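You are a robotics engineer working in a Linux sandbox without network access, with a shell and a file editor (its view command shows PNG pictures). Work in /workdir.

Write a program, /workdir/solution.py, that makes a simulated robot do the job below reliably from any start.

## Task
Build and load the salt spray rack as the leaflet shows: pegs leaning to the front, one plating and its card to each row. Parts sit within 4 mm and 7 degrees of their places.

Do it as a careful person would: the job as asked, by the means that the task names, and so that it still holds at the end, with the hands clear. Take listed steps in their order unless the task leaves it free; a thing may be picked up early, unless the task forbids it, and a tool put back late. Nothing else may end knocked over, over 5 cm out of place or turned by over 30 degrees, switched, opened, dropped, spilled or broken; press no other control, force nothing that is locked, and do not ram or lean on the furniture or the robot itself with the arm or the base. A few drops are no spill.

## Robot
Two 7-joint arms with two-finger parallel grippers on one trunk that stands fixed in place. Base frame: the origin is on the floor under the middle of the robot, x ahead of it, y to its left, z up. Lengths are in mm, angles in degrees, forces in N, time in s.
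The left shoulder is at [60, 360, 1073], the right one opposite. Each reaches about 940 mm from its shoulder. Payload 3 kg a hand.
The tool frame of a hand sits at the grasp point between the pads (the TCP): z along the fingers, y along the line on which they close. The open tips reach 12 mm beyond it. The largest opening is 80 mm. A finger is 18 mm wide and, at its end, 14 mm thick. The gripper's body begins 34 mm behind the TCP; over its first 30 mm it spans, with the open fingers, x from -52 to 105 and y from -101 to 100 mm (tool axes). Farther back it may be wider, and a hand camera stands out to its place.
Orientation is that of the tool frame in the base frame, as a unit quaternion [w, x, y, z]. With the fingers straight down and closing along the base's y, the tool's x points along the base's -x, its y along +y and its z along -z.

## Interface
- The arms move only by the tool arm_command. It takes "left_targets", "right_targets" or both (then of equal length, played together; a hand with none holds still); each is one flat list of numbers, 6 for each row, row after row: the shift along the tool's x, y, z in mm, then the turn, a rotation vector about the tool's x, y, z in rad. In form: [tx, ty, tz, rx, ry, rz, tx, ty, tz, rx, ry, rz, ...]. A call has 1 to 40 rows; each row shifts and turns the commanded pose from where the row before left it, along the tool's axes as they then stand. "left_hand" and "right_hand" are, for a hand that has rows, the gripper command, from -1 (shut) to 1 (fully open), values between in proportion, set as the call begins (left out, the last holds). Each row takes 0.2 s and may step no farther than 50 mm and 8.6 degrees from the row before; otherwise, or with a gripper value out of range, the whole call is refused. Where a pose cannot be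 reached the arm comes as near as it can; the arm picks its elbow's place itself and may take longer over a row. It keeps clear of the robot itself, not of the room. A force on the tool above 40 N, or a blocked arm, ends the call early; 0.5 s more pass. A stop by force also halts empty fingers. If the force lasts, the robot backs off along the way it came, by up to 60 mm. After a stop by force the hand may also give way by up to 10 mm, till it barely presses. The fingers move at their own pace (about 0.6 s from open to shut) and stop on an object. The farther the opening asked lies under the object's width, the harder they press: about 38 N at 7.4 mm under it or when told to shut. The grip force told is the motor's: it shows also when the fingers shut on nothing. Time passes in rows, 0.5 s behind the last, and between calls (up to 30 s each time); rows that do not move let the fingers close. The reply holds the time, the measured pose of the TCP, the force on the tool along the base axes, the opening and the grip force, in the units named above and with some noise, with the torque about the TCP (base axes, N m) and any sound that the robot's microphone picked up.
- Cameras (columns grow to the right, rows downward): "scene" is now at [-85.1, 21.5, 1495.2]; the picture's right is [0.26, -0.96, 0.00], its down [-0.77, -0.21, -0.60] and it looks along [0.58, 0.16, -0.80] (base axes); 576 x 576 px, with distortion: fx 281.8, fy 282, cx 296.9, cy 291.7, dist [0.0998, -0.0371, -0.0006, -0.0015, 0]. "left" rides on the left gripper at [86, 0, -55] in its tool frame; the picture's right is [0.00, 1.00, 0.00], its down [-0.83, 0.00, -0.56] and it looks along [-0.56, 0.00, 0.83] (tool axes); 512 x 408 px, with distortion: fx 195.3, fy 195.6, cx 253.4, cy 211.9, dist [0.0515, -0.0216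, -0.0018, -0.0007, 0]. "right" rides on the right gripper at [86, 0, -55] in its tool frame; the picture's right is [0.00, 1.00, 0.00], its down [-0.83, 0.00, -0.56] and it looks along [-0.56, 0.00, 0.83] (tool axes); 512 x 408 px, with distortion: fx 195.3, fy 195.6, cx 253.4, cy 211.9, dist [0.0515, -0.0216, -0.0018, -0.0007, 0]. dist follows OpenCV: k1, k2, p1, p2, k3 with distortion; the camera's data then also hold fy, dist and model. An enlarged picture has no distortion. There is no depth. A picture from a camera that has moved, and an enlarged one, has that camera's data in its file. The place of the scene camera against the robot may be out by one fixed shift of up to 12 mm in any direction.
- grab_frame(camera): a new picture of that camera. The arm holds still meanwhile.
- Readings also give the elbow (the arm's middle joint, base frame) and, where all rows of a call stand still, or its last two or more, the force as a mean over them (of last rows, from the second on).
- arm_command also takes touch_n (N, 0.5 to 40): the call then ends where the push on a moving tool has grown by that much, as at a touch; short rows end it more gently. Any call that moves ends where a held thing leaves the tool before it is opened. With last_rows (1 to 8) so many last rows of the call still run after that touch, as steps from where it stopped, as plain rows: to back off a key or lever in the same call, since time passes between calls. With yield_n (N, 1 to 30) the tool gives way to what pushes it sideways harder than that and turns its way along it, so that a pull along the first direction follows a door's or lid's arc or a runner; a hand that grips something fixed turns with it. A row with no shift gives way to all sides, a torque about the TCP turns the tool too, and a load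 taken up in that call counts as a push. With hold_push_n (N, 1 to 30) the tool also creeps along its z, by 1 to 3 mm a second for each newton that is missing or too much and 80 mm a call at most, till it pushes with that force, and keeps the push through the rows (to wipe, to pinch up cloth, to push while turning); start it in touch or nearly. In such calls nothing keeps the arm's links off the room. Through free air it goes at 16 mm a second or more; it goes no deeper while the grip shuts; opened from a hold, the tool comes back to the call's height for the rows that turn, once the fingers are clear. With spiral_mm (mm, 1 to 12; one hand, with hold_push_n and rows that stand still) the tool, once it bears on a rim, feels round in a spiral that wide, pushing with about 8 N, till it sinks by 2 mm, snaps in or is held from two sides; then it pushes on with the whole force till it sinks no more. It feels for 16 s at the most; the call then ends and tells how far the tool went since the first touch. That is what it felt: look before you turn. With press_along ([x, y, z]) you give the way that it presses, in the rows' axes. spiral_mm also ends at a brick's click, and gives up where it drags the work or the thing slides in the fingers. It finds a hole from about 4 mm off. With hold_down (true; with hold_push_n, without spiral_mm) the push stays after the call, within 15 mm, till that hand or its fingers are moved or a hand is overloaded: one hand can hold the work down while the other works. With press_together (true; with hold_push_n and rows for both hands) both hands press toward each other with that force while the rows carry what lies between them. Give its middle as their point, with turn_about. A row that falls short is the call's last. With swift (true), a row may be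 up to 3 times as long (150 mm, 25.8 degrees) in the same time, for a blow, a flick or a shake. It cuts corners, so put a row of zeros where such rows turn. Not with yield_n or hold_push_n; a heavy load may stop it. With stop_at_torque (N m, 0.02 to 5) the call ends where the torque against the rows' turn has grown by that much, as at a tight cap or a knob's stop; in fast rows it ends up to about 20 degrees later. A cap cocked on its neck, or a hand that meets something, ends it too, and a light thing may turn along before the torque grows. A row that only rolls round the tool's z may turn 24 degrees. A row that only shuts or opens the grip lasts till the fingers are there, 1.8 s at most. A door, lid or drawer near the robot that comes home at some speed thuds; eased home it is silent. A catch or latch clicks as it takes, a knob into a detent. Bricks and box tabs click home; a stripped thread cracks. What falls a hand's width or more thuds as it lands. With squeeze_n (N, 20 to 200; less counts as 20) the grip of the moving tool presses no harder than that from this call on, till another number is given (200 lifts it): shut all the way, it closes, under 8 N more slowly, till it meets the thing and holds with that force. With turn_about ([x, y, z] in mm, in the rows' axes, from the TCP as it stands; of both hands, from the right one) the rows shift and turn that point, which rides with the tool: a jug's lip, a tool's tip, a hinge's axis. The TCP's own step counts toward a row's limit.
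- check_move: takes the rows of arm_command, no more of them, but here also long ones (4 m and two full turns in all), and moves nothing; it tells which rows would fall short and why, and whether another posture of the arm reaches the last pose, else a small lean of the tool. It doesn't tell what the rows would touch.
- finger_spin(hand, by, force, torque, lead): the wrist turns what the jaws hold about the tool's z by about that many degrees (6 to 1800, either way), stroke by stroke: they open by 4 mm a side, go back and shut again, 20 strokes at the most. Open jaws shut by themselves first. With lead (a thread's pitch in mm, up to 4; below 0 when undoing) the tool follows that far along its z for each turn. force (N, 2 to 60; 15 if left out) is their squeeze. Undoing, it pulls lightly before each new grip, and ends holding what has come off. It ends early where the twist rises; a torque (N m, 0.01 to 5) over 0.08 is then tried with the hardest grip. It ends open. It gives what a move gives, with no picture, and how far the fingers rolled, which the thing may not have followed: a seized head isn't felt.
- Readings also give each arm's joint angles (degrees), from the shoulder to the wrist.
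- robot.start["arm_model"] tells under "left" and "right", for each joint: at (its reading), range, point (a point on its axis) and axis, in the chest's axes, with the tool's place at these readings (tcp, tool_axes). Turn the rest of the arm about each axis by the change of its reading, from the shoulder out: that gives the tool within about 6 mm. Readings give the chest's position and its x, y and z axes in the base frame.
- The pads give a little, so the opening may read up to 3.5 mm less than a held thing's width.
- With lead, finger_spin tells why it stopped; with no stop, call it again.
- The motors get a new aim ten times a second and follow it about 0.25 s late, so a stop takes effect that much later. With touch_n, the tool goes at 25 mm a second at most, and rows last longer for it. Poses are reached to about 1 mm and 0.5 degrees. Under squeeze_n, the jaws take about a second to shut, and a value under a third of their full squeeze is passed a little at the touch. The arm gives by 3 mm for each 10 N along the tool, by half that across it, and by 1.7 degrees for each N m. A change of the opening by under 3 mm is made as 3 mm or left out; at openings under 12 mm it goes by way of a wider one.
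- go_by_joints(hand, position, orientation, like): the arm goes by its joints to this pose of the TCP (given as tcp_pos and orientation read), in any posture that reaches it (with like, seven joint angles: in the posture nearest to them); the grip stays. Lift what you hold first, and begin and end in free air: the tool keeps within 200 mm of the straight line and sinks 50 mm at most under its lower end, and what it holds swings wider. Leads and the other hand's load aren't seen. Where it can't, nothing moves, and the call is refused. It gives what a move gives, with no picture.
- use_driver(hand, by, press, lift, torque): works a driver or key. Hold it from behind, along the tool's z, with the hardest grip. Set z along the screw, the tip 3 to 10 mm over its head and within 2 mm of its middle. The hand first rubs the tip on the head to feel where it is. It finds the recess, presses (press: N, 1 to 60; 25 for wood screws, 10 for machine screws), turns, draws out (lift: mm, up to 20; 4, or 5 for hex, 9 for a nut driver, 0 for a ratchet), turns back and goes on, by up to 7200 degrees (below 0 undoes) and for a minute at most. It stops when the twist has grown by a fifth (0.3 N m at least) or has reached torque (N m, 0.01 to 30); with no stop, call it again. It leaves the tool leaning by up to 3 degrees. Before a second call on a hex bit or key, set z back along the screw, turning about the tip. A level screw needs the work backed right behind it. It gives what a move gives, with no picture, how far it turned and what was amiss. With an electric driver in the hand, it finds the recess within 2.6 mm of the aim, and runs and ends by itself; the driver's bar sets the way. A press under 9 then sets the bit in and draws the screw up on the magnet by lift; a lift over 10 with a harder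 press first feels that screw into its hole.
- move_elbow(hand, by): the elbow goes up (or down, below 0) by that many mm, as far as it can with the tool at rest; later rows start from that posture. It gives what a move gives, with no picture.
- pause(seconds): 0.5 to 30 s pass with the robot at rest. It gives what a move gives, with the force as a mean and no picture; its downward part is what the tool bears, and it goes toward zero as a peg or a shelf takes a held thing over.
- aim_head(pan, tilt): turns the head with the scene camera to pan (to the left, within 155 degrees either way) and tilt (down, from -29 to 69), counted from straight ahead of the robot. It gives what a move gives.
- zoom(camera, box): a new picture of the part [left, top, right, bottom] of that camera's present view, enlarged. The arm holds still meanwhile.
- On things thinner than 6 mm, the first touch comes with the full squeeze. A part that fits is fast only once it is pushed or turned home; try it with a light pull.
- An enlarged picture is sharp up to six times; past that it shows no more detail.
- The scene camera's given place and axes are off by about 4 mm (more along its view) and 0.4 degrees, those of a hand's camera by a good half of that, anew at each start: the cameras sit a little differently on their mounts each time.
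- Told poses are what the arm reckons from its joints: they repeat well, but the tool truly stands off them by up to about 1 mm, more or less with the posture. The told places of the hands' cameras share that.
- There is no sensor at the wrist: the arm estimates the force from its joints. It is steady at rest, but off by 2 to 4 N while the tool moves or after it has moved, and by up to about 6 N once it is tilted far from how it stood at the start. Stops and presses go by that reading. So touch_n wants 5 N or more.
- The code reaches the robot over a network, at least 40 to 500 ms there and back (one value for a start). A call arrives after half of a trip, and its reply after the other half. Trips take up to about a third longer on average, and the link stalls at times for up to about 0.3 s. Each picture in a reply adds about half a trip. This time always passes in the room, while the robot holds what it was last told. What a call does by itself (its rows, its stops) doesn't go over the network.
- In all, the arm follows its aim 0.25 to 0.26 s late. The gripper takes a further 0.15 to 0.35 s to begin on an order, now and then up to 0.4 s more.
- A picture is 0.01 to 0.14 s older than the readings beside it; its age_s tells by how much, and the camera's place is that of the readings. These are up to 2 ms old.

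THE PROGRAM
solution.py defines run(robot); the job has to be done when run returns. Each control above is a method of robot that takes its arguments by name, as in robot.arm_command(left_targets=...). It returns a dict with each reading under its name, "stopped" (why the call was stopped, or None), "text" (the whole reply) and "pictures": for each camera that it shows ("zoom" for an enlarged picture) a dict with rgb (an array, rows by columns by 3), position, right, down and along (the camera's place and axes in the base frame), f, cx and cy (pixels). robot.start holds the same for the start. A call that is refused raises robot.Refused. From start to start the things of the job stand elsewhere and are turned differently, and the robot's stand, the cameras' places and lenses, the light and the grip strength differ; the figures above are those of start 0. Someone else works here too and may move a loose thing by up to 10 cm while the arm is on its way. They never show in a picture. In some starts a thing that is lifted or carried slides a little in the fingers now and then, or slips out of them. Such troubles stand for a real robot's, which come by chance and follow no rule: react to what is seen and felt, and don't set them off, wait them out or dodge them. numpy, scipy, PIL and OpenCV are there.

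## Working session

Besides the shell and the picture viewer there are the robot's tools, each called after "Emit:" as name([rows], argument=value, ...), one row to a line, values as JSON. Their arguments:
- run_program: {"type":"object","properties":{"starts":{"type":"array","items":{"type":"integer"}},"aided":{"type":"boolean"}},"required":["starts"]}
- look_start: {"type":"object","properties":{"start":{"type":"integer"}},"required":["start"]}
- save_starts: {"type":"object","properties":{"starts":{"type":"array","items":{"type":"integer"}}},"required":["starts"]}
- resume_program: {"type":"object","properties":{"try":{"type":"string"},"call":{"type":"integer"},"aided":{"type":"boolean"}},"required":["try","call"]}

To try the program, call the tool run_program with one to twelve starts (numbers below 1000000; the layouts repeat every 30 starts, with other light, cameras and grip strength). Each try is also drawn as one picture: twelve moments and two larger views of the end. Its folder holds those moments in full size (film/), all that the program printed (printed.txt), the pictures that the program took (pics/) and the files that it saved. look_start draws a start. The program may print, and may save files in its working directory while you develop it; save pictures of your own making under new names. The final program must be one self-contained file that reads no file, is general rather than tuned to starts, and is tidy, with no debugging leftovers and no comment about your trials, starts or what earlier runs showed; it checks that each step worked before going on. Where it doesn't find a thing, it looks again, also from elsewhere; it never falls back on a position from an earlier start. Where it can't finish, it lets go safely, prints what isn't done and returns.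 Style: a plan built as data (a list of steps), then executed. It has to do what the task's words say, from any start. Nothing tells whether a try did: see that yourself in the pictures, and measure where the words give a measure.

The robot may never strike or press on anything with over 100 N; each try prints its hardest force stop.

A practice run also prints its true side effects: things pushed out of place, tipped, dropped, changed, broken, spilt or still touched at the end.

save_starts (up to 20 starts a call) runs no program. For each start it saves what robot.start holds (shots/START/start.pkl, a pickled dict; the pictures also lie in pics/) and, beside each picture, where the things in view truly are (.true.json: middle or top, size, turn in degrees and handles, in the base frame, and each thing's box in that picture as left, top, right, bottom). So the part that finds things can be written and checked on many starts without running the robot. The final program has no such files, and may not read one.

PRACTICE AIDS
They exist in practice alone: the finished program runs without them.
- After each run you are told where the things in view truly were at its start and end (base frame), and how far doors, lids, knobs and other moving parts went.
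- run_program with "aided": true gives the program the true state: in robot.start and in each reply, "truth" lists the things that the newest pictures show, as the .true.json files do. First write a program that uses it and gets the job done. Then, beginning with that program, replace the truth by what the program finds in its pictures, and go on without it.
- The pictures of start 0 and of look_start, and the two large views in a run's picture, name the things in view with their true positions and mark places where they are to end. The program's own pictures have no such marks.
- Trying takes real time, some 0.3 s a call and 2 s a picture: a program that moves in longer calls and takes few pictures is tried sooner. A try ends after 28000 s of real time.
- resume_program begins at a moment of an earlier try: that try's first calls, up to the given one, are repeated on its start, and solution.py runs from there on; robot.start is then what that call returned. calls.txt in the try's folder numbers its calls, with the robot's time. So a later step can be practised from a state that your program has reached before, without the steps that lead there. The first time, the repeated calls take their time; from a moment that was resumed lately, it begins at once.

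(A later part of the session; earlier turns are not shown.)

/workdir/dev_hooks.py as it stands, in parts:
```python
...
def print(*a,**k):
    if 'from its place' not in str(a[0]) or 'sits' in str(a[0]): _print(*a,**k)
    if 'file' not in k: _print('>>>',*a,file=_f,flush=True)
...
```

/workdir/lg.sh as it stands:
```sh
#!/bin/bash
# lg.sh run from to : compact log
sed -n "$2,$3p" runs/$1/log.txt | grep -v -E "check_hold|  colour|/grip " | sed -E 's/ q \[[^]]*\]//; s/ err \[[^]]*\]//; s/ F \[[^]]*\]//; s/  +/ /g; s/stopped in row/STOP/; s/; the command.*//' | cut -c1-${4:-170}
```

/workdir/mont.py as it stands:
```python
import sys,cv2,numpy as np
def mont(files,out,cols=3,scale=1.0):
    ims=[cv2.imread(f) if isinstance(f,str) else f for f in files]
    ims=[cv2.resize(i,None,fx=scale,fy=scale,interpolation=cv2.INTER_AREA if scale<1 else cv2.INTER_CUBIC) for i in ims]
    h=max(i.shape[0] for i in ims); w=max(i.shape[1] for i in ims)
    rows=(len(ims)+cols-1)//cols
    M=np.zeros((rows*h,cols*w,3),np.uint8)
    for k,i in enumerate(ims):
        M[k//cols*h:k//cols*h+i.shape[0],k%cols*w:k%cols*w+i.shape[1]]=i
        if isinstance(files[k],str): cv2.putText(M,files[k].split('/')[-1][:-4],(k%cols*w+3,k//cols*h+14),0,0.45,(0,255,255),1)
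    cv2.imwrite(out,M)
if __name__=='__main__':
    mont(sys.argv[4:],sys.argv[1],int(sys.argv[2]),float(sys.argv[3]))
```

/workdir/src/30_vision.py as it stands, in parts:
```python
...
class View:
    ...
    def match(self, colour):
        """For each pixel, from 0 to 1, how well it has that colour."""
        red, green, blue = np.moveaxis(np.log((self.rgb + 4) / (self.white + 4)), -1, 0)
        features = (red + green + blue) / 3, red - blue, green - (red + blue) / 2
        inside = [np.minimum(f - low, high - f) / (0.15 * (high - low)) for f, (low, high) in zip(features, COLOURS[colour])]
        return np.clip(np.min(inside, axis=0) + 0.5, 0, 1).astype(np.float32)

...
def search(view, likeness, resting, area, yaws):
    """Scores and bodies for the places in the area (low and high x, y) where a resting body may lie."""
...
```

```bash
cd /workdir && ./lg.sh 030_start57 170 390 190; python3 mont.py /tmp/m.png 3 0.9 runs/030_start57/f089.jpg runs/030_start57/f090.jpg runs/030_start57/f091.jpg runs/030_start57/f103.jpg runs/030_start57/f104.jpg runs/030_start57/f105.jpg
```

```text
 DROP carry
>>> back bar: practice drop
187s l travel/go/go 7 [ 555.8 468.3 1084.8] w 48.8 0.1 
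193s l travel/go/go 14 [ 647.6 535.6 1044.9] w 79.6 0.0 
 hunt#69 bar white ['0.72A[622.4 301.9 842.9 -64.4 18.5 4.6]'] 5.8s
 truth [([638.0, 267.0, 828.0], -65.0, 20)]
201s l travel/go/go 7 [ 622.6 302. 1028.3] w 79.6 0.1 
208s l travel/go/go 26 [ 622.9 302.1 1028.4] w 79.6 0.1 
 hunt#70 bar white ['0.59A[628.3 289.5 839. -65.1 19.3 5.7]'] 7.9s
 truth [([638.0, 267.0, 828.0], -65.0, 20)]
 costs [25.4 30. 32.7 33. 33.5]
 to_seat left [632.1 282.2 832. 114.9 -19.3 174.3] tilt 20 w 24.0 cramp 14.0 -> [644.2 245.9 842. 98.3 0. 180. ] tilt 0 w 24.0 cramp 6.3 5.6s
221s l travel/go/go 17 [635.5 260.2 892.5] w 79.6 0.1 
 fit#71 sight bar [ 0.8 -3.5 -0.8 -0.1 -0.4 -0.2] sup 0.56 f 235
>>> back bar: the part is not where it was seen
225s l travel/go/go 5 [642.3 232.8 952.1] w 30.8 0.0 
 fit#72 measure base [ 0.4 -0.6 0.1 -0.1 0.1 0.1] sup 0.83 f 201
 fit#73 measure bar [ 0.7 0.9 -0.6 0.1 0.1 0.3] sup 0.29 f 201
231s l travel/go/go 8 [611.4 287. 924.9] w 80.0 0.1 
 fit#74 measure base [ 1. -0.6 0.7 -0.1 0.1 0. ] sup 0.84 f 195
 fit#75 measure bar [-1. 0.8 0.3 -0.1 0. 0.2] sup 0.36 f 195
234s l travel/go/go 8 [431.6 289.2 980.5] w 80.0 0.1 
237s l travel/go/go 8 [ 549. 209.7 1044.9] w 80.0 0.1 
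 hunt#76 bar white ['0.61A[658. 259.8 815.4 131.5 -27.3 49. ]'] 8.0s
 truth [([638.0, 267.0, 828.0], -65.0, 20)]
252s l travel/go/go 26 [ 657.8 259.7 1027.6] w 80.0 0.0 
257s l travel/go/go 14 [599.1 319.6 994.2] w 80.0 0.1 
 hunt#77 bar white ['0.86A[637.9 267.5 830.3 -65.2 19.1 5.5]'] 8.3s
 truth [([638.0, 267.0, 828.0], -65.0, 20)]
 costs [ 9.6 12.8 24.7 35.3 38.5]
 to_seat left [645.3 251.9 822.3 113.4 -4.2 174.8] tilt 7 w 24.0 cramp 2.7 -> [645.5 237. 844. 98.3 15. 180. ] tilt 15 w 24.0 cramp 2.5 6.0s
268s l travel/go/go 5 [648.4 229.4 882.4] w 80.0 0.0 
 fit#78 sight bar [ 0. -0.1 -0.8 0.4 0.2 0. ] sup 0.84 f 272
273s l take/seize/feel 14 [644.5 251.9 822.1] w 30.8 0.0 
 fit#79 sight bar [-0. -0.1 -0.5 0. -0.1 -0. ] sup 0.84 f 205
276s l lift/go/go 2 [646. 244. 854.1] w 23.7 25.9 
277s l lift/go/go 2 [646.6 242.9 855.5] w 23.6 26.3 
282s l travel/go/go 7 [645.3 232.3 895.9] w 23.6 26.4 
283s l travel/go/go 2 [644.8 236.8 894.5] w 23.6 26.2 
 fit#85 aim base [ 0.5 -0.8 0.3 -0.1 -0.1 -0.1] sup 0.85 f 184
287s l see_through/insert/feel 7 [646.3 238. 865.8] w 23.6 26.3 
 fit#91 aim base [0. 0. 0. 0. 0. 0.] sup 0.00 f 184
>>> back bar: the rack is not where it was seen
290s l see_through/recover/feel 3 [646.1 237.7 905.7] w 23.6 26.9 
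294s l travel/go/go 13 [397.4 248.5 992.5] w 23.6 25.9 
 fit#92 find_rack base [-0.2 0.5 1.1 -0. -0. 0.4] sup 0.87 f 286
296s l raise_elbow [397.8 248.6 992.9] elbow [-41.8, 281.2, 1373.0] [-23.8, 345.1, 1388.1] 
300s l travel/go/go 13 [645.7 237.3 893.9] w 23.6 26.0 
 fit#98 aim base [ 0.1 -1.3 0.4 -0. -0. -0.5] sup 0.85 f 184
303s l see_through/insert/feel 7 [646. 235.7 865.9] w 23.6 26.5 
 fit#104 aim base [0. 0. 0. 0. 0. 0.] sup 0.00 f 184
>>> back bar: the rack is not where it was seen
307s l see_through/recover/feel 3 [646.5 236.3 905.3] w 23.6 26.6 
312s l travel/go/go 19 [ 570.5 224.4 1076.2] w 23.6 26.1 
 fit#105 find_rack base [ 0. 0. 0. 0. 0. -0.] sup 0.00 f 244
 detect base grey 1 ['0.53[619.8 280.7 750. -62.9 -0. -0. ]'] 0.1s
 fit#106 find_rack base [ 3.3 0. -0.2 0. 0. 0.1] sup 0.46 f 244
317s l travel/go/go 17 [664.4 282.3 895.5] w 23.6 26.2 
 fit#112 aim base [-4.5 -1.6 1. 0. 0.1 0.3] sup 0.33 f 184
>>> back bar: the rack is not where it was seen
 costs [6.2 6.2 6.2 6.4 6.5]
 costs [6.2 6.4 6.7 6.8 6.8]
 to_bench [ 642.4 503.4 800.2 -150.6 0.6 -178.3] tilt 2 w 24.0 cramp 0.0 3.9s
326s l travel/go/go 21 [642.8 502.8 834.1] w 23.6 26.8 
330s l recover/set_down/feel 16 [643.3 502.8 789.2] w 23.7 26.7 
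333s l release/go/go 3 [657.1 512.5 834.8] w 29.5 0.0 
336s l travel/go/go 12 [ 616.4 506.2 1007.3] w 29.5 0.1 
342s l travel/go/go 14 [688.2 553.7 993.1] w 80.0 0.0 
 hunt#118 bar white ['0.86[625.2 492. 769.8 29.5 0.1 -0.1]'] 10.4s
 truth [([625.0, 492.0, 768.0], 29.0, 0), ([545.0, 240.0, 806.0], -82.0, 0), ([594.0, 248.0, 826.0], -82.0, 0)]
 costs [10.1 10.8 11.4 15.6 38. ]
 to_seat left [ 608.6 482.6 767.9 -150.5 -15.1 -179.9] tilt 15 w 24.0 cramp 0.4 -> [647. 314.1 844. 116.6 -15. 180. ] tilt 15 w 24.0 cramp 0.8 6.3s
359s l travel/go/go 24 [608.4 481.6 833.9] w 80.0 0.1 
 fit#119 sight bar [-0.6 -0.5 0. -0.1 -0. -0.1] sup 0.82 f 227
364s l take/seize/feel 15 [608.6 482.3 767.8] w 31.3 0.1 
 fit#120 sight bar [ 0.7 0.1 -0.1 0. -0.1 -0.2] sup 0.87 f 184
367s l lift/go/go 2 [608.5 482.8 802.7] w 23.7 25.4 
368s l raise_elbow [608.7 483. 802.7] elbow [307.9, 359.9, 1285.8] [302.0, 388.1, 1290.9] 
375s l travel/go/go 25 [645.3 313.5 893.7] w 23.7 25.5 
 fit#126 aim base [-5.1 -0.3 -0.4 0.1 0. 0.3] sup 0.26 f 184
>>> back bar: the rack is not where it was seen
380s l travel/go/go 12 [ 634.2 297.3 1076.1] w 23.7 25.2 
 fit#127 find_rack base [-0.3 0.7 -0.5 -0. -0. -2.7] sup 0.31 f 245
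 detect base grey 1 [] 0.0s
>>> back bar: the base is not in sight
387s l travel/go/go 26 [ 599.3 263.9 1096.8] w 23.7 25.4 
 fit#128 find_rack base [-3.1 -5.3 0. 0. 0. 0.4] sup 0.30 f 291
 detect base grey 1 ['0.35[728.1 187.7 749.8 -48.7 0. 0. ]'] 0.1s
>>> back bar: the base is not in sight
 costs [7. 7.1 7.2 7.2 7.3]
 costs [7. 7.1 7.2 7.2 7.3]
 to_bench [ 522. 478. 768.8 -120. -10.5 -180. ] tilt 11 w 24.0 cramp 0.0 3.2s
394s l travel/go/go 12 [521.2 477.2 803.2] w 23.7 25.4 
398s l recover/set_down/feel 16 [522. 478.4 769.4] w 23.7 25.1 STOP 14 (left hand): the force on the tool changed by as much as was asked
400s l release/go/go 3 [521.4 478.1 818.8] w 29.7 0.1 
403s l travel/go/go 6 [ 519.5 483.3 1007.7] w 29.7 0.0 
411s l travel/go/go 26 [ 532.8 495.8 1026.8] w 80.0 0.0 
 hunt#134 bar white ['0.93[531.6 495.9 770.4 60.3 -0.1 -0.1]'] 8.7s
 truth [([532.0, 495.0, 768.0], 60.0, 0), ([545.0, 240.0, 806.0], -82.0, 0), ([594.0, 248.0, 826.0], -82.0, 0)]
 costs [10.5 10.5 11.6 11.8 15.2]
 to_seat left [ 522.2 479.4 768.4 -119.7 0.1 -179.9] tilt 0 w 24.0 cramp 0.7 -> [647. 314.1 844. 116.6 0. 180. ] tilt 0 w 24.0 cramp 0.8 6.4s
427s l travel/go/go 28 [522.2 478.9 832.3] w 80.0 0.1 
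 fit#135 sight bar [ 0.3 -0.7 -0.4 -0.1 0. -0. ] sup 0.89 f 225
432s l take/seize/feel 14 [522.8 478.6 768.8] w 31.3 0.2 
 fit#136 sight bar [ 0.1 -0.1 -0.4 0.2 -0.1 -0. ] sup 0.84 f 184
435s l lift/go/go 2 [522.2 478.7 803.5] w 23.7 24.9 
440s l travel/go/go 22 [646.8 314. 896. ] w 23.7 25.0 
 fit#142 aim base [-5. -1.3 0.9 -0. 0.1 0.1] sup 0.27 f 184
>>> back bar: the rack is not where it was seen
 costs [6.4 6.6 6.6 6.6 6.7]
 costs [6.4 6.7 6.8 6.8 6.8]
 to_bench [ 563.8 528.5 767.4 149.9 -0.2 -179.9] tilt 0 w 24.0 cramp 0.0 3.7s
447s l travel/go/go 11 [563.3 528.3 802.7] w 23.6 24.2 
451s l empty_hand/set_down/feel 16 [564.3 528. 769.7] w 23.6 24.1 STOP 13 (left hand): the force on the tool changed by as much as was asked
454s l release/go/go 3 [563.2 528.9 819.6] w 29.5 0.1 
456s l travel/go/go 6 [521.3 577.9 993.6] w 29.5 0.1 
460s l travel/go/go 8 [581.1 673.5 939. ] w 79.6 0.1 
 hunt#148 bar white ['0.84[581.3 516.9 768.3 -30.1 -0. -0.3]'] 10.7s
 truth [([581.0, 517.0, 768.0], -30.0, 0), ([545.0, 240.0, 806.0], -82.0, 0), ([594.0, 248.0, 826.0], -82.0, 0)]
 costs [ 9.8 10. 10.4 10.4 10.5]
 to_seat left [ 592.6 -59. 780.3 98.3 -0. -180. ] tilt 0 w 17.0 cramp 0.0 -> [570.6 339.6 850.1 116.6 0. 165. ] tilt 15 w 17.0 cramp 0.8 5.4s
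477s l travel/go/go 20 [592.8 -59.6 843.7] w 79.6 0.0 
 fit#149 sight nut [-1.2 0.1 -0.4 -0. -0. -7.3] sup 0.91 f 980
482s l take/seize/feel 15 [591.7 -59.1 781.2] w 23.8 0.0 
 fit#150 sight nut [0.1 0.2 0.2 0.1 0. 0. ] sup 0.92 f 746
485s l lift/go/go 2 [591.7 -58.9 816.1] w 16.6 26.0 
489s l travel/go/go 14 [556.7 332.6 906.6] w 16.6 26.1 
 fit#156 aim bar [ 0.1 3.4 -0.4 0. 0. 0.2] sup 0.23 f 338
>>> gold nut 1: the rack is not where it was seen
492s l travel/go/go 6 [ 599.4 285.2 1096.3] w 16.6 25.7 
 fit#157 find_rack base [ 5.4 -9.8 -0.1 0. -0. -1.5] sup 0.33 f 290
 detect base grey 1 ['0.70[594.5 246.8 751. -81.9 -0. 0.1]'] 0.2s
 fit#158 find_rack base [-0. 0.4 0.6 -0.1 -0. 0.1] sup 0.90 f 290
496s l travel/go/go 7 [560.5 318.3 908.5] w 16.5 25.4 
 fit#164 aim bar [-0.9 1.3 0.5 -0. 0. -0.2] sup 0.79 f 346
499s l see_through/insert/feel 6 [567.3 321.2 885.9] w 16.5 26.2 
```

View /tmp/m.png

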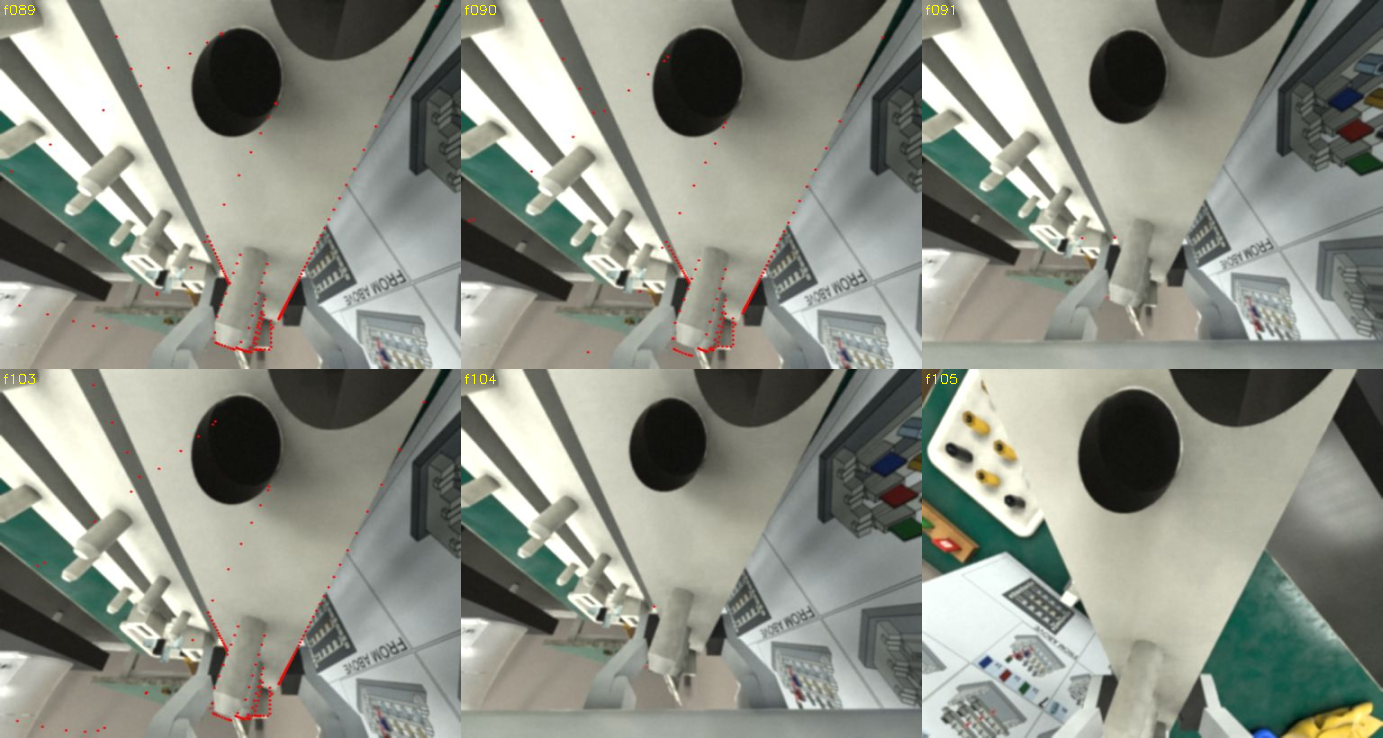

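```bash
cd /workdir && for s in 57 58 13 20 59; do echo == $s; grep -n ">>>" runs/030_start$s/log.txt | grep -v "from its place" | awk -F'>>>' '{print $1 $2}' | uniq -f1 -c | cut -c1-110; done
```

```text
== 57
      1 171: back bar: practice drop
      1 186: back bar: the part is not where it was seen
      4 229: back bar: the rack is not where it was seen
      2 302: back bar: the base is not in sight
      1 342: back bar: the rack is not where it was seen
      1 378: gold nut 1: the rack is not where it was seen
      1 408: gold nut 2: the part is not where it was seen
      1 675: red card: practice drop
      8 699: red card: no grasp has room and reach
      1 1055: red card: no such part is in sight
      8 1071: red card: no grasp has room and reach
      1 1208: Not done: red card
== 58
      1 86: left end: practice drop
      1 466: gold nut 4: practice drop
      1 590: silver nut 3: practice drop
      1 713: silver nut 4: practice drop
      8 728: silver nut 4: no grasp has room and reach
      1 836: green card: practice drop
      8 872: green card: the part is not where it was seen
      1 1105: blue card: practice drop
      9 1212: silver nut 4: no grasp has room and reach
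      1 1333: green card: no such part is in sight
      3 1372: green card: the part is not where it was seen
      1 1564: Not done: silver nut 4
== 13
      1 138: middle bar: practice drop
      1 323: black nut 4: practice drop
      8 362: black nut 4: no grasp has room and reach
      1 569: silver nut 1: the part is not where it was seen
      1 693: silver nut 4: the part is not where it was seen
      1 756: green card: practice drop
      1 894: blue card: practice drop
      9 1005: black nut 4: no grasp has room and reach
      1 1159: Not done: black nut 4
== 20
      1 234: black nut 2: practice drop
      1 403: gold nut 1: practice drop
      9 541: gold nut 4: no grasp has room and reach
      2 810: green card: the part does not go home
      1 910: blue card: practice drop
      4 945: blue card: the part is not where it was seen
      1 1080: blue card: the fingers did not close on the part
      2 1111: blue card: the part is not where it was seen
      1 1177: blue card: no grasp has room and reach
      1 1243: gold nut 4: the hand touched something on its way down
      8 1249: gold nut 4: no grasp has room and reach
      2 1359: blue card: the part is not where it was seen
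      1 1482: blue card: no such part is in sight
      6 1512: blue card: the part is not where it was seen
      1 1710: Not done: gold nut 4, blue card
== 59
      1 45: right end: practice drop
      1 222: black nut 1: the part is not where it was seen
      1 441: gold nut 3: the part slipped out of the fingers
      1 588: silver nut 3: the part is not where it was seen
      1 612: silver nut 3: practice drop
      1 733: silver nut 4: the part slipped out of the fingers
      1 746: silver nut 4: the part is not where it was seen
      1 838: green card: practice drop
      8 866: green card: the part is not where it was seen
      1 1211: green card: no such part is in sight
      1 1221: green card: the part is not where it was seen
      1 1255: green card: practice drop
      1 1404: The rack is built and loaded.
```

```bash
cd /workdir && h(){ sed -n "$2,$3p" runs/030_start$1/log.txt | grep -E "hunt#|truth|costs|to_" | cut -c1-170; }; echo 57; h 57 675 700; echo 58; h 58 713 729; echo 13; h 13 323 363; echo 20; h 20 403 440; h 20 525 542
```

```text
57
  hunt#298 card red ['0.39A[ 663.8   55.9  789.7 -173.8    2.2  -83. ]'] 2.2s
    truth [([666.0, 90.0, 752.0], -173.0, 90)]
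  hunt#303 card red ['1.02[665.2  91.5 755.    7.6  -0.  -90. ]'] 3.1s
    truth [([666.0, 90.0, 752.0], -173.0, 90)]
   costs [391.5 406.9 443.4 444.  477.3]
   to_seat None 0.3s
   costs [199.4 212.  216.8 219.8 224.4]
   to_take None 1.0s
58
  hunt#298 nut silver ['0.82A[414.6 -59.6 758.8 104.8   3.7  89.2]'] 6.6s
    truth [([414.0, -59.0, 758.0], 106.0, 90)]
  hunt#299 nut silver ['0.84[414.1 -59.6 758.2 106.3   0.1  90. ]'] 4.7s
    truth [([414.0, -59.0, 758.0], 106.0, 90)]
   costs [2188.8 2190.  2195.4 2195.7 2198.4]
   to_seat None 0.3s
   costs [107.6 108.8 108.8 112.7 133.9]
   to_take None 1.7s
13
  hunt#142 nut black ['0.37A[ 464.6 -219.4  800.8    4.9    7.2  -10.1]'] 6.8s
  hunt#152 nut black ['0.70A[652.9  78.  760.1 -88.4   7.9  80.8]'] 9.2s
  hunt#153 nut black ['0.81A[654.6  77.9 758.7 -85.3  -0.2  90.1]'] 7.2s
   costs [2201.2 2201.2 2205.  2207.2 2211.8]
   to_seat None 0.2s
   costs [147.1 151.6 263.6 267.7 285.3]
   to_take None 1.8s
20
  hunt#181 nut gold [] 1.3s
    truth [([654.0, -45.0, 758.0], -88.0, 90)]
  hunt#189 nut gold ['0.70[655.4 -46.3 758.8 -86.7  -0.   90. ]'] 3.9s
    truth [([654.0, -45.0, 758.0], -88.0, 90)]
  hunt#190 nut gold ['0.82[653.9 -45.9 758.9 -88.   -0.1  90. ]'] 4.6s
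    truth [([654.0, -45.0, 758.0], -88.0, 90)]
   costs [2182.  2195.  2198.4 2203.5 2205.2]
   to_seat None 0.3s
   costs [ 77.6  80.4 242.5 245.2 247.5]
   to_take None 1.9s
```

```bash
cd /workdir && python3 mont.py /tmp/m.png 2 0.75 runs/030_start57/f303.jpg runs/030_start58/f299.jpg runs/030_start13/f153.jpg runs/030_start13/f152.jpg runs/030_start20/f190.jpg runs/030_start20/f189.jpg; cat off_base.py off4.py
```

```text
# offline check of recovery planning: off4.py kind starts...
import sys,time,pickle
__name__='x'
exec(open('w6.py').read())
exec(''.join(open(f).read() for f in sorted(glob.glob('src/[456]*.py'))))
class Fake:
    Refused=KeyError
    def __init__(s,n): s.start=pickle.load(open(f'shots/{n}/start.pkl','rb'))
Arm.can_reach=lambda s,st:True
Bench.call_on=lambda s,a:None
_c=cheapest; last=[0]
def cheapest(o,e,c):
    r=_c(o,e,c)
    if c==10 and r: last[0]=r[0][0]
    return r
def make(s):
    base,leaf,wall,red,blue,stand=world(s); j=Job(Fake(s)); b=j.bench
    b.fixtures=dict(leaflet=leaf,wall=wall,stand=stand); b.rack['base']=Body(BASE,base); b.area=W[s]['area']
    b.bare=np.ones([len(a) for a in b.grid()],bool); b.bare[[0,-1]]=False; b.bare[:,[0,-1]]=False; b.bare[:,b.grid()[1]>base[1,3]+430]=False
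    nuts=[T for n,T in W[s]['things'] if 'nut' in n]
    c=np.mean([T[:3,3] for T in nuts],0); yaw=heading(nuts[0])+90; T=pose(*c[:2],750,yaw)@pose(18.75,0); b.fixtures['tray']=Body(TRAY,T,'white')
    for n,P in W[s]['things']:
        if 'end' in n: b.loose.append(Part(END,P,'white',ENDS))
        if 'bar' in n: b.loose.append(Part(BAR,P,'white',BARS))
        if 'nut' in n: b.loose.append(Part(NUT,P,n.split()[0],NUTS))
    for x,y in ((75,50),(75,-50),(-25,0),(-75,0)): b.loose.append(Part(NUT,T@pose(x,y,3,30),'black',NUTS))
    for col,x in (('red',-50),('green',0),('blue',50)): b.loose.append(Part(CARD,stand.pose@pose(x,0,5),col,CARDS))
    return j,b
exec(open('off_base.py').read())
import os; WHY=os.environ.get('WHY')
N={id(BASE):'base',id(END):'end',id(BAR):'bar',id(NUT):'nut',id(CARD):'card',id(STAND):'stand',id(LEAFLET):'leaflet',id(TRAY):'tray',id(SHOULDER):'shoulder'}
kind=globals()[sys.argv[1]]
for s in map(int,sys.argv[2:]):
  out=[]; t0=time.time()
  for trial in range(3):
    g=np.random.default_rng(s*10+trial); j,b=make(s)
    steps=[st for st in PLAN if st.kind is kind]; step=steps[g.integers(len(steps))] if kind is not ENDS else steps[1]
    for st in PLAN[:PLAN.index(step)]:
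        c=[p for p in b.loose if p.kind is st.kind and p.colour==st.colour]; b.loose.remove(c[g.integers(len(c))]); b.rack[st.name]=Part(st.kind.solid,j.goal(st),st.colour,st.kind)
    c=[p for p in b.loose if p.kind is kind and p.colour==step.colour]; p=c[g.integers(len(c))]
    if kind is CARDS:
        grp=[b.fixtures['stand']]+[q for q in b.loose if q.kind is CARDS]; m=j.planner.stand_shift(p,grp,grp[0].pose,5)
        for q in grp if m is not None else []: q.pose=m@q.pose
    for q in c: b.loose.remove(q)
    for _ in range(3000):
        rest=kind.rests[1+g.integers(len(kind.rests)-1)]; yaw=g.uniform(0,360) if kind in(NUTS,CARDS) else heading(p.pose)+g.normal()*12
        body=Body(kind.solid,pose(yaw=yaw)@rest); xy=p.centre[:2]+g.normal(size=2)*25-[25*(kind is CARDS),0]
        body=body.moved(pose(*xy-body.centre[:2])); body=body.moved(pose(z=b.ground_under(*xy)[1]-body.corners[:,2].min()))
        if b.area[0][0]+5<xy[0]<b.area[0][1]-5 and all(body.moved(pose(z=.7)).clearance(t,1)>.3 for t in b.things()): break
    else: out.append('--'); continue
    p=Part(kind.solid,body.pose,p.colour,kind); b.loose.append(p); txt='[%.0f,%.0f'%(p.centre[0]-b.area[0][0],p.centre[2]-750)+']'
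    for hop in range(5):
        ch=j.planner.to_seat([p],j.goal(step))
        if ch: txt+=f' seat{last[0]:.0f}'; break
        ch=j.planner.to_take([p],kind.grasps+kind.rough_grasps); tag=''
        if not ch:
            txt+=f' no{last[0]:.0f}'
            for o in j.planner.in_the_way([p]): ch=ch or j.planner.to_take([o],o.kind.grasps+o.kind.rough_grasps); tag='N'
        if not ch:
            txt+=' FAIL'
            if WHY:
                P=j.planner; best=_c([(P.promise(kind,t),t) for t in P.all_reaches(kind,p.pose,p)],P.cramp,2)
                for c_,t in best:
                    h=Body(hand_solid(round(t.grasp.width+7)),t.tool)
                    txt+=f'\n    {c_:.0f} w{t.grasp.width} tilt {tilt(t.tool):.0f} '+str(sorted((round(float(h.clearance(o,12)),1),N.get(id(o.solid),'wall')) for o in b.things())[:3])
                txt+=' rel tray '+str(apply(inv(b.fixtures['tray'].pose),p.centre).round())+' rel stand '+str(apply(inv(b.fixtures['stand'].pose),p.centre).round())+'\n'
            break
        a,tk=ch; txt+=f' {tag}{a.side[0]}{last[0]:.0f}'; q=tk.part; b.loose.remove(q); q.pose=tk.place
        x,y,z,w=Rotation.from_matrix(tk.tool[:3,:3]).as_quat(); a.reading=dict(a.reading)|{a.side+'_tcp_pos':tk.tool[:3,3],a.side+'_orientation':[w,x,y,z]}
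        a.part,a.grasp,a.hold=q,tk.grasp,inv(tk.grasp.pose)
        try: put=j.planner.to_bench(a)
        except Setback: txt+=f' NOPLACE{last[0]:.0f}'; break
        txt+=f'>{last[0]:.0f}'; a.part=None; P=put.place
        up=np.argmax(abs(P[2,:3])); ax=P[:3,up]*np.sign(P[2,up]); R=Rotation.align_vectors([(0,0,1)],[ax])[0].as_rotvec(); c0=Body(q.solid,P).centre
        q.pose=pose(*c0)@twist(np.r_[0,0,0,R])@pose(*-c0)@P; q.pose=pose(z=b.ground_under(*c0[:2])[1]-q.corners[:,2].min())@q.pose; b.loose.append(q)
    else: txt+=' LOOP'
    out.append(txt)
  print(s,' | '.join(out),'%.0fs'%(time.time()-t0),flush=True)
```

View /tmp/m.png

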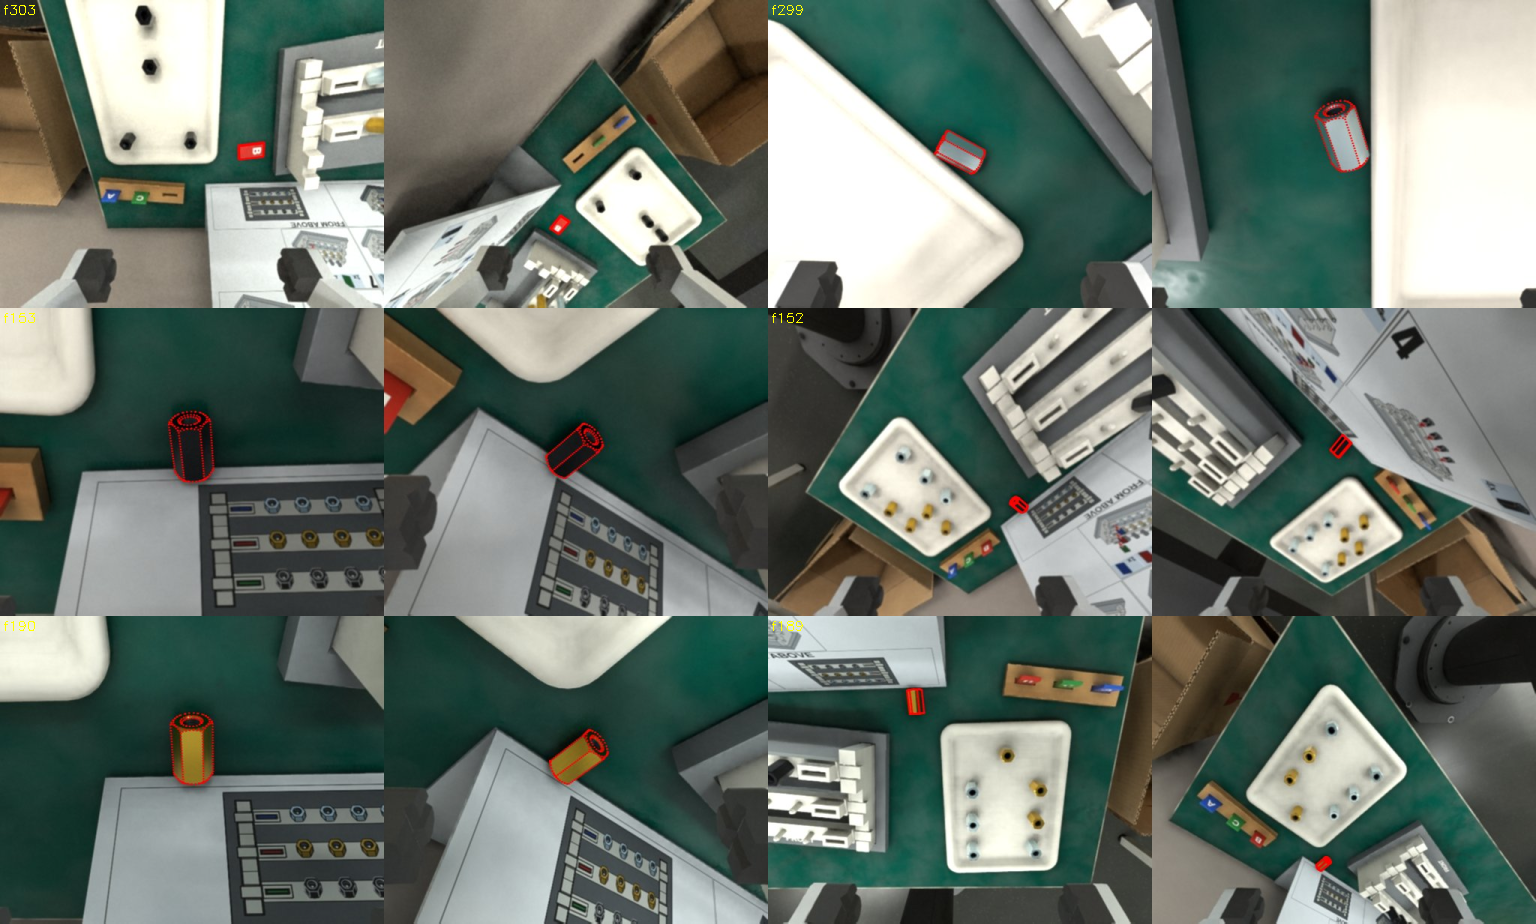

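```bash
cd /workdir && cat slips.py; ls runs | grep _start | sed 's/_start.*//' | uniq -c | tr '\n' ' '; python3 - <<'E'
import glob,re
import numpy as np
for f in sorted(glob.glob('runs/*/log.txt')):
    L=open(f).read().split('\n')
    for i,l in enumerate(L):
        if 'slipped out' in l:
            mv=[x for x in L[max(0,i-25):i] if re.match(r'\d+s [lr] ',x)]
            # last grip
            k=[n for n,x in enumerate(mv) if 'seize/grip' in x or 'take/grip' in x]
            if not k: print(f,l,'?'); continue
            P=lambda x:np.array(re.search(r'\[([^\]]*)\]',x).group(1).split(),float)
            T=lambda x:int(x.split('s')[0])
            a,b=mv[k[-1]],mv[-1]
            print(f[5:-8],l[4:].split(':')[0],b.split()[2],'dt',T(b)-T(a),'d',(P(b)-P(a)).round())
E
```

```text
import sys,re,glob
for d in sorted(glob.glob(f'runs/{sys.argv[1]}_start*')):
    L=open(d+'/log.txt').read().split('\n')
    for i,l in enumerate(L):
        if 'slipped out' in l or 'practice drop' in l:
            p=next(x for x in L[i-1::-1] if re.match(r'\d+s ',x)); m=re.search(r'(\S+) \d+ (\[[^]]*\])',p)
            h=[x for x in L[i:i+40] if 'hunt#' in x or '>>>' in x][1:]
            k=next((n for n,x in enumerate(h) if '>>>' in x),len(h)); hs=[x for x in h[:k]]
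            first=next((n for n,x in enumerate(hs) if "['" in x),None)
            print(d[9:],l[4:].split(':')[0],m[1],re.sub(r'\.\d','',m[2]),'->',first,re.sub(r' +',' ',re.search(r"\['.*'\]",hs[first])[0]) if first is not None else '')
      1 002       1 004       1 005       1 006      10 007       1 008       1 009       1 010       1 011       4 012       8 013       1 014       1 015       4 016       1 017       1 018       1 019       1 020       4 021       6 022       2 023       1 024       6 025      12 029       6 030 011_start0 raise Setback("the part slipped out of the fingers") carry_out/take/go dt 2 d [ 0. -0. 65.]
runs/011_start0/log.txt <run_path>.Setback: the part slipped out of the fingers ?
012_start0 back bar carry_out/take/go dt 1 d [ 0. -1. 64.]
012_start0 black nut 1 carry_out/take/go dt 1 d [-0.  1. 66.]
012_start0 black nut 3 carry_out/take/go dt 2 d [ 0.  0. 64.]
012_start0 gold nut 3 carry_out/take/go dt 2 d [ 0. -0. 65.]
013_start3 gold nut 4 carry_out/take/go dt 1 d [-0.  0. 65.]
013_start4 black nut 4 carry_out/take/go dt 2 d [-1. -0. 66.]
013_start4 silver nut 1 insert/travel/go dt 3 d [ -3.  76. 121.]
013_start6 right end carry_out/take/go dt 1 d [-1.  0. 65.]
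013_start6 right end carry_out/take/go dt 1 d [ 0. -0. 65.]
013_start9 left end insert/travel/go dt 6 d [165.  32.  75.]
015_start4 raise Setback("the part slipped out of the fingers") <module>/run/go dt 1 d [ 0.  1. 30.]
015_start4 _path>.Setback <module>/run/go dt 1 d [ 0.  1. 30.]
016_start8 red card insert/travel/go dt 5 d [-219.  248.  126.]
016_start9 black nut 4 fetch/take/go dt 1 d [ 0.  0. 35.]
021_start11 right end take/go/go dt 2 d [ 0.  1. 35.]
021_start25 right end take/go/go dt 1 d [ 0. -0. 35.]
022_start25 black nut 3 insert/travel/go dt 2 d [ -3.  47. 113.]
022_start25 gold nut 1 take/lift/go dt 1 d [ 0. -0. 35.]
022_start25 gold nut 3 take/lift/go dt 1 d [ 0.  0. 35.]
022_start25 silver nut 4 take/lift/go dt 2 d [ 1. -0. 34.]
022_start4 back bar take/lift/go dt 2 d [-0.  0. 35.]
022_start4 back bar take/lift/go dt 1 d [-1.  0. 35.]
022_start4 silver nut 4 insert/travel/go dt 3 d [ 21. 183.  76.]
025_start25 black nut 4 lift/go/go dt 1 d [-0. -0. 34.]
025_start25 silver nut 3 lift/go/go dt 1 d [-1.  1. 34.]
025_start25 silver nut 4 insert/travel/go dt 3 d [18. 72. 54.]
025_start25 silver nut 4 travel/go/go dt 3 d [ 9. 93. 77.]
025_start27 left end lift/go/go dt 2 d [20.  0. 35.]
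029_start44 black nut 1 take/lift/go dt 1 d [ 0. -0. 35.]
029_start44 silver nut 2 take/lift/go dt 1 d [ 0.  0. 35.]
029_start44 silver nut 2 take/lift/go dt 2 d [-1.  0. 35.]
029_start45 gold nut 4 insert/travel/go dt 3 d [-4. 60. 64.]
029_start49 back bar take/lift/go dt 1 d [-0.  1. 35.]
029_start50 gold nut 3 take/lift/go dt 1 d [ 0.  0. 35.]
029_start51 front bar insert/travel/go dt 3 d [ -7. -22. 141.]
029_start52 silver nut 1 take/lift/go dt 2 d [ 0.  0. 35.]
029_start53 left end insert/travel/go dt 6 d [148. -16.  61.]
029_start54 black nut 2 take/lift/go dt 1 d [ 0. -0. 36.]
029_start54 gold nut 4 take/lift/go dt 1 d [-0. -0. 35.]
029_start54 silver nut 3 insert/travel/go dt 2 d [-20.  63.  79.]
029_start54 red card insert/travel/go dt 4 d [-155.  200.  139.]
030_start59 gold nut 3 lift/go/go dt 2 d [-0. -0. 35.]
030_start59 silver nut 4 lift/go/go dt 2 d [-1. -0. 35.]
```

```bash
cd /workdir && cat mkres.py; cat drop_hooks.py; head -5 runs/030_start58/calls.txt; grep -c . runs/030_start58/calls.txt; sed -n 705,730p runs/030_start58/log.txt | cut -c1-150
```

```text
# prints a preamble that gives a resumed run the cameras' data of a start
import sys,pickle,numpy as np
s=pickle.load(open(f'shots/{sys.argv[1]}/start.pkl','rb'))
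P={c:{k:(np.asarray(v).tolist() if k not in('model',) else v) for k,v in p.items() if k in('position','right','down','along','f','cx','cy','dist')}|{'shape':p['rgb'].shape} for c,p in s['pictures'].items()}
R={k:np.asarray(s[k]).tolist() for k in s if k.endswith(('tcp_pos','orientation','width'))}
print(f'''
_P={P!r}
for p in _P.values(): p['rgb']=np.zeros(p['shape'],np.uint8)
class _Start:
    def __init__(s,robot): s.start={R!r}|dict(pictures=_P); s._r=robot
    def __getattr__(s,k): return getattr(s._r,k)
''')

# ======== practice drops
_PROB={id(END):.3,id(BAR):.25,id(NUT):.25,id(CARD):.7}; _RNG=[None]; _LAST=[None]
_go=Arm.go
def go(self,stations):
    if _RNG[0] is None: _RNG[0]=np.random.default_rng(int(self.robot.start['left_tcp_pos'][0]*10))
    g=_RNG[0]; st=[x.function for x in _i.stack(0)[1:3]]
    if self.part and st[0]=='lift':
        _LAST[0]=None
        if not getattr(Arm,'_done',{}).get((id(self.part.solid),self.part.colour,len(_J[0].bench.rack))) and g.random()<_PROB[id(self.part.solid)]:
            Arm._done={**getattr(Arm,'_done',{}),(id(self.part.solid),self.part.colour,len(_J[0].bench.rack)):1}
            if g.random()<.8:
                _go(self,stations); big=self.part.solid.size>100
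                T=self.pose@pose(pitch=g.uniform(-1,1)*(8 if big else 15)+(0 if big else g.choice([-25,25])),roll=g.choice([-1,1])*g.uniform(8,14)*(big or self.part.solid is NUT))
                if self.part.solid is END and (T@self.hold@pose(z=50))[0,3]<(T@self.hold)[0,3]: T=self.pose@inv(inv(self.pose)@T)
                T=T if _J[0].bench.room(self.bodies(pose(z=10)@T),3)>2 else self.pose
                self.part=None; self.follow(self.through([pose(z=10)@T])); self.grip(self.opening+25); _p('   DROP lift')
                raise Setback('practice drop')
            _LAST[0]=g.uniform(.1,.5)
    if self.part and st[0]=='travel' and _LAST[0]:
        P=self.through(stations,step=20); k=max(1,int(len(P)*_LAST[0])); _LAST[0]=None
        self.follow(P[:k]); self.part=None; self.follow(P[k:k+4] or [self.pose],self.opening+25); _p('   DROP carry')
        raise Setback('practice drop')
    _go(self,stations)
Arm.go=go
_J=[None]; _ji=Job.__init__
def ji(self,r): _ji(self,r); _J[0]=self
Job.__init__=ji
1 4.7 s arm_command
2 8.3 s arm_command
3 8.6 s zoom
4 9.8 s zoom
5 12.5 s arm_command
1496
842s r take/seize/feel 15 [ 412.  -133.1  781.3] err [ 0.  -0.6 -0.6 -0.1  0.2  0.2] w 23.8 0.4 F [2.2, -1.0, 3.3] q [6, 20, 21, 149, -31, 14, -64] 
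  fit#297 sight nut [ 0.1  0.3 -0.1 -0.1  0.   0. ] sup 0.97 f 738
  colour silver 0.95
844s r take/seize/grip 1 [ 411.9 -133.1  781. ] err [-0.1  0.1  0.3  0.1  0.1  0. ] w 16.5 29.6 F [2.2, -0.8, 3.1] q [6, 20, 21, 149, -31, 14, -64] 
845s r lift/go/go 2 [ 412.1 -133.3  816.4] err [ 0.3 -0.  -0.4 -0.2 -0.  -0. ] w 16.5 29.9 F [1.2, -1.7, 0.2] q [-1, 13, 29, 152, -22, 18, -71] 
848s r insert/travel/go 9 [381.3  17.8 865.1] err [ 0.2  0.7  0.3  0.  -0.2 -0.5] w 16.5 29.6 F [1.9, -1.4, 1.0] q [20, 13, 28, 140, -32, 26, -24] 
849s r insert/travel/go 1 [381.3  17.7 866.1] err [ 0.1 -0.1 -1.   0.1 -0.   0.6] w 41.6 0.1 F [1.5, -0.7, 1.4] q [20, 13, 28, 140, -32, 26, -24] 
   DROP carry
>>> silver nut 4: practice drop
852s r see_through/recover/feel 3 [381.3  17.4 905.6] err [ 0.3  0.1  0.5  0.   0.  -0. ] w 41.6 0.0 F [2.6, -1.2, 0.0] q [18, 6, 32, 141, -22, 30, -3
856s r travel/go/go 13 [ 417.8 -132.9  949.8] err [ 0.9 -0.7 -0.9  0.1  0.2  0.1] w 41.6 0.0 F [1.6, 0.6, 0.2] q [18, -14, 16, 159, -12, 23, -136] 
857s r hand_view/overlook/grip 1 [ 417.7 -132.9  949.8] err [-0.1  0.  -0.  -0.  -0.  -0. ] w 79.6 0.0 F [1.5, 0.6, 0.2] q [18, -14, 16, 159, -12, 23,
864s r travel/go/go 27 [ 406.4 -132.9  947.9] err [-0.6 -0.   0.6  0.5  0.3 -0.1] w 79.6 0.0 F [2.0, -0.7, 1.3] q [4, -6, 26, 142, 12, 57, 23] 
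  hunt#298 nut silver ['0.82A[414.6 -59.6 758.8 104.8   3.7  89.2]'] 6.6s
    truth [([414.0, -59.0, 758.0], 106.0, 90)]
872s r travel/go/go 8 [421.6 -66.4 891.1] err [ 0.3 -0.2 -0.3 -0.3 -0.1 -0.1] w 79.6 0.2 F [0.4, -1.9, 1.9] q [7, 6, 29, 142, 20, 36, 64] 
880s r travel/go/go 32 [441.2 -59.4 888.8] err [-0.2 -0.6 -0.3 -0.1 -0.3 -0.2] w 79.6 0.1 F [1.6, -0.3, 1.2] q [-15, 12, 51, 140, -17, 34, -130] 
  hunt#299 nut silver ['0.84[414.1 -59.6 758.2 106.3   0.1  90. ]'] 4.7s
    truth [([414.0, -59.0, 758.0], 106.0, 90)]
   costs [2188.8 2190.  2195.4 2195.7 2198.4]
   to_seat None 0.3s
   costs [107.6 108.8 108.8 112.7 133.9]
   to_take None 1.7s
>>> silver nut 4: no grasp has room and reach
892s r travel/go/go 14 [ 413.4 -175.2  894.7] err [ 0.4  0.3  1.   0.4 -0.4  0.1] w 79.6 0.1 F [0.7, -0.8, 0.7] q [-16, -8, 46, 156, 13, 29, -71] 
895s r travel/go/go 5 [413.8 -48.4 968.9] err [-0.1 -0.1 -0.3  0.   0.2 -0. ] w 79.6 0.0 F [1.3, -0.4, 0.1] q [-14, -8, 56, 140, 9, 45, -55] 
```

```bash
cd /workdir && awk '$2>878 && $2<893' runs/030_start58/calls.txt; awk '$2>0' runs/030_start57/calls.txt | awk '{print}' | sed -n 1,1p; sed -n 690,700p runs/030_start57/log.txt | cut -c1-100; ls shots | tr '\n' ' '; cat exp4.py | head -50
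```

```text
543 880.3 s arm_command
544 880.5 s zoom
545 888.1 s check_move
546 888.5 s check_move
547 892.0 s arm_command
548 892.3 s zoom
549 892.8 s check_move
1 4.3 s arm_command
  fit#302 review nut [ 0.5  1.5 -0.6 -0.  -0.  -4.2] sup 0.84 f 292
  colour black 0.55
774s r travel/go/go 20 [ 729.8  -29.4 1049.1] err [ 0.2  0.7  0.1  0.1  0.2 -0.1] w 79.6 0.0 F [-0.4
  hunt#303 card red ['1.02[665.2  91.5 755.    7.6  -0.  -90. ]'] 3.1s
    truth [([666.0, 90.0, 752.0], -173.0, 90)]
   costs [391.5 406.9 443.4 444.  477.3]
   to_seat None 0.3s
   costs [199.4 212.  216.8 219.8 224.4]
   to_take None 1.0s
>>> red card: no grasp has room and reach
782s r travel/go/go 8 [670.6  90.9 948.4] err [ 0.5 -1.1  0.5 -0.1  0.2  0.1] w 79.6 0.0 F [1.2, -0.
0 1 10 11 12 13 14 15 16 17 18 19 2 20 21 22 23 24 25 26 27 28 29 3 4 5 6 7 8 9 900 901 902 903 904 905 906 907 908 909 910 911 912 913 914 915 916 917 918 919 920 921 922 923 924 925 926 927 928 929 930 931 932 933 934 935 936 937 938 939 940 941 942 943 944 945 946 947 948 949 950 951 952 953 954 955 956 957 958 959 
def run(robot):
    j=Job(robot); b=j.bench; j.prepare()
    card=[p for p in b.loose if p.colour=='blue'][0]
    j.take(*j.planner.to_take([card],CARDS.grasps[3:4])); a=j.arm
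    tray=b.fixtures['tray']; base=b.rack['base']
    spot=np.r_[(np.array(base.centre[:2])+[0,-0]),772]
    sp=a.spin_and_tilt(a.pose)[0]
    T=pose(*spot[:2],772+42,sp)@DOWN@pose(pitch=-45)
    b.travel(a,pose(z=30)@T); a.feel([T]); a.part=None; a.grip(40); a.go([pose(z=60)@a.pose])
    b.review(spot,70,0.5)
    for pitch,zc,back in ((0,20,.3),(0,20,1.2),(30,31,.3),(30,31,1.2),(15,31,.6),(45,31,.3),(0,31,2.0)):
        card=[p for p in b.loose if p.colour=='blue'][0]
        gs=side_grasps((0,0,zc),(Y,),X,(pitch,),24,2.0+1.0,5.0)
        gs=[g for g in gs if pitch==0 or g.pose[2,3]>zc]
        a,take=j.planner.to_take([card],gs); card.pose=take.place
        b.travel(a,take.raised(65)); a.grip(31); j.arm=a; j.sight(card,3,0.25)
        t=card.pose@take.grasp.pose; lowest=Body(hand_solid(31),t).corners[:,2].min()
        t=pose(z=772-lowest)@t
        a.feel([pose(z=6)@t]); a.feel([pose(z=-4)@t],step=1.5,force=6); z0=a.pose[2,3]-t[2,3]; f=a.reading[a.side+'_contact_force']
        a.go([pose(z=back)@a.pose]); z1=a.pose[2,3]-t[2,3]
        a.grip(19); w0=a.opening; down=a.pose
        a.follow(a.through([pose(z=30)@down])+[pose(z=30)@down]*3); w1=a.opening
        v=a.look(padded([Body(CARD,a.pose@inv(t)@card.pose)],15)); cv2.imwrite(f'p{pitch}_{zc}_{int(back*10)}.png',v.rgb[...,::-1])
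        a.go([pose(z=30)@a.pose@pose(pitch=20),pose(z=30)@down]); w2=a.opening
        _print(pitch,zc,back,'card z %.1f touch %.1f'%(card.centre[2],z0),f,'at %.1f'%z1,w0,w1,w2)
        a.feel([pose(z=1)@down]); a.grip(31); a.go([pose(z=50)@a.pose]); b.review(card.centre,60,0.5)
```

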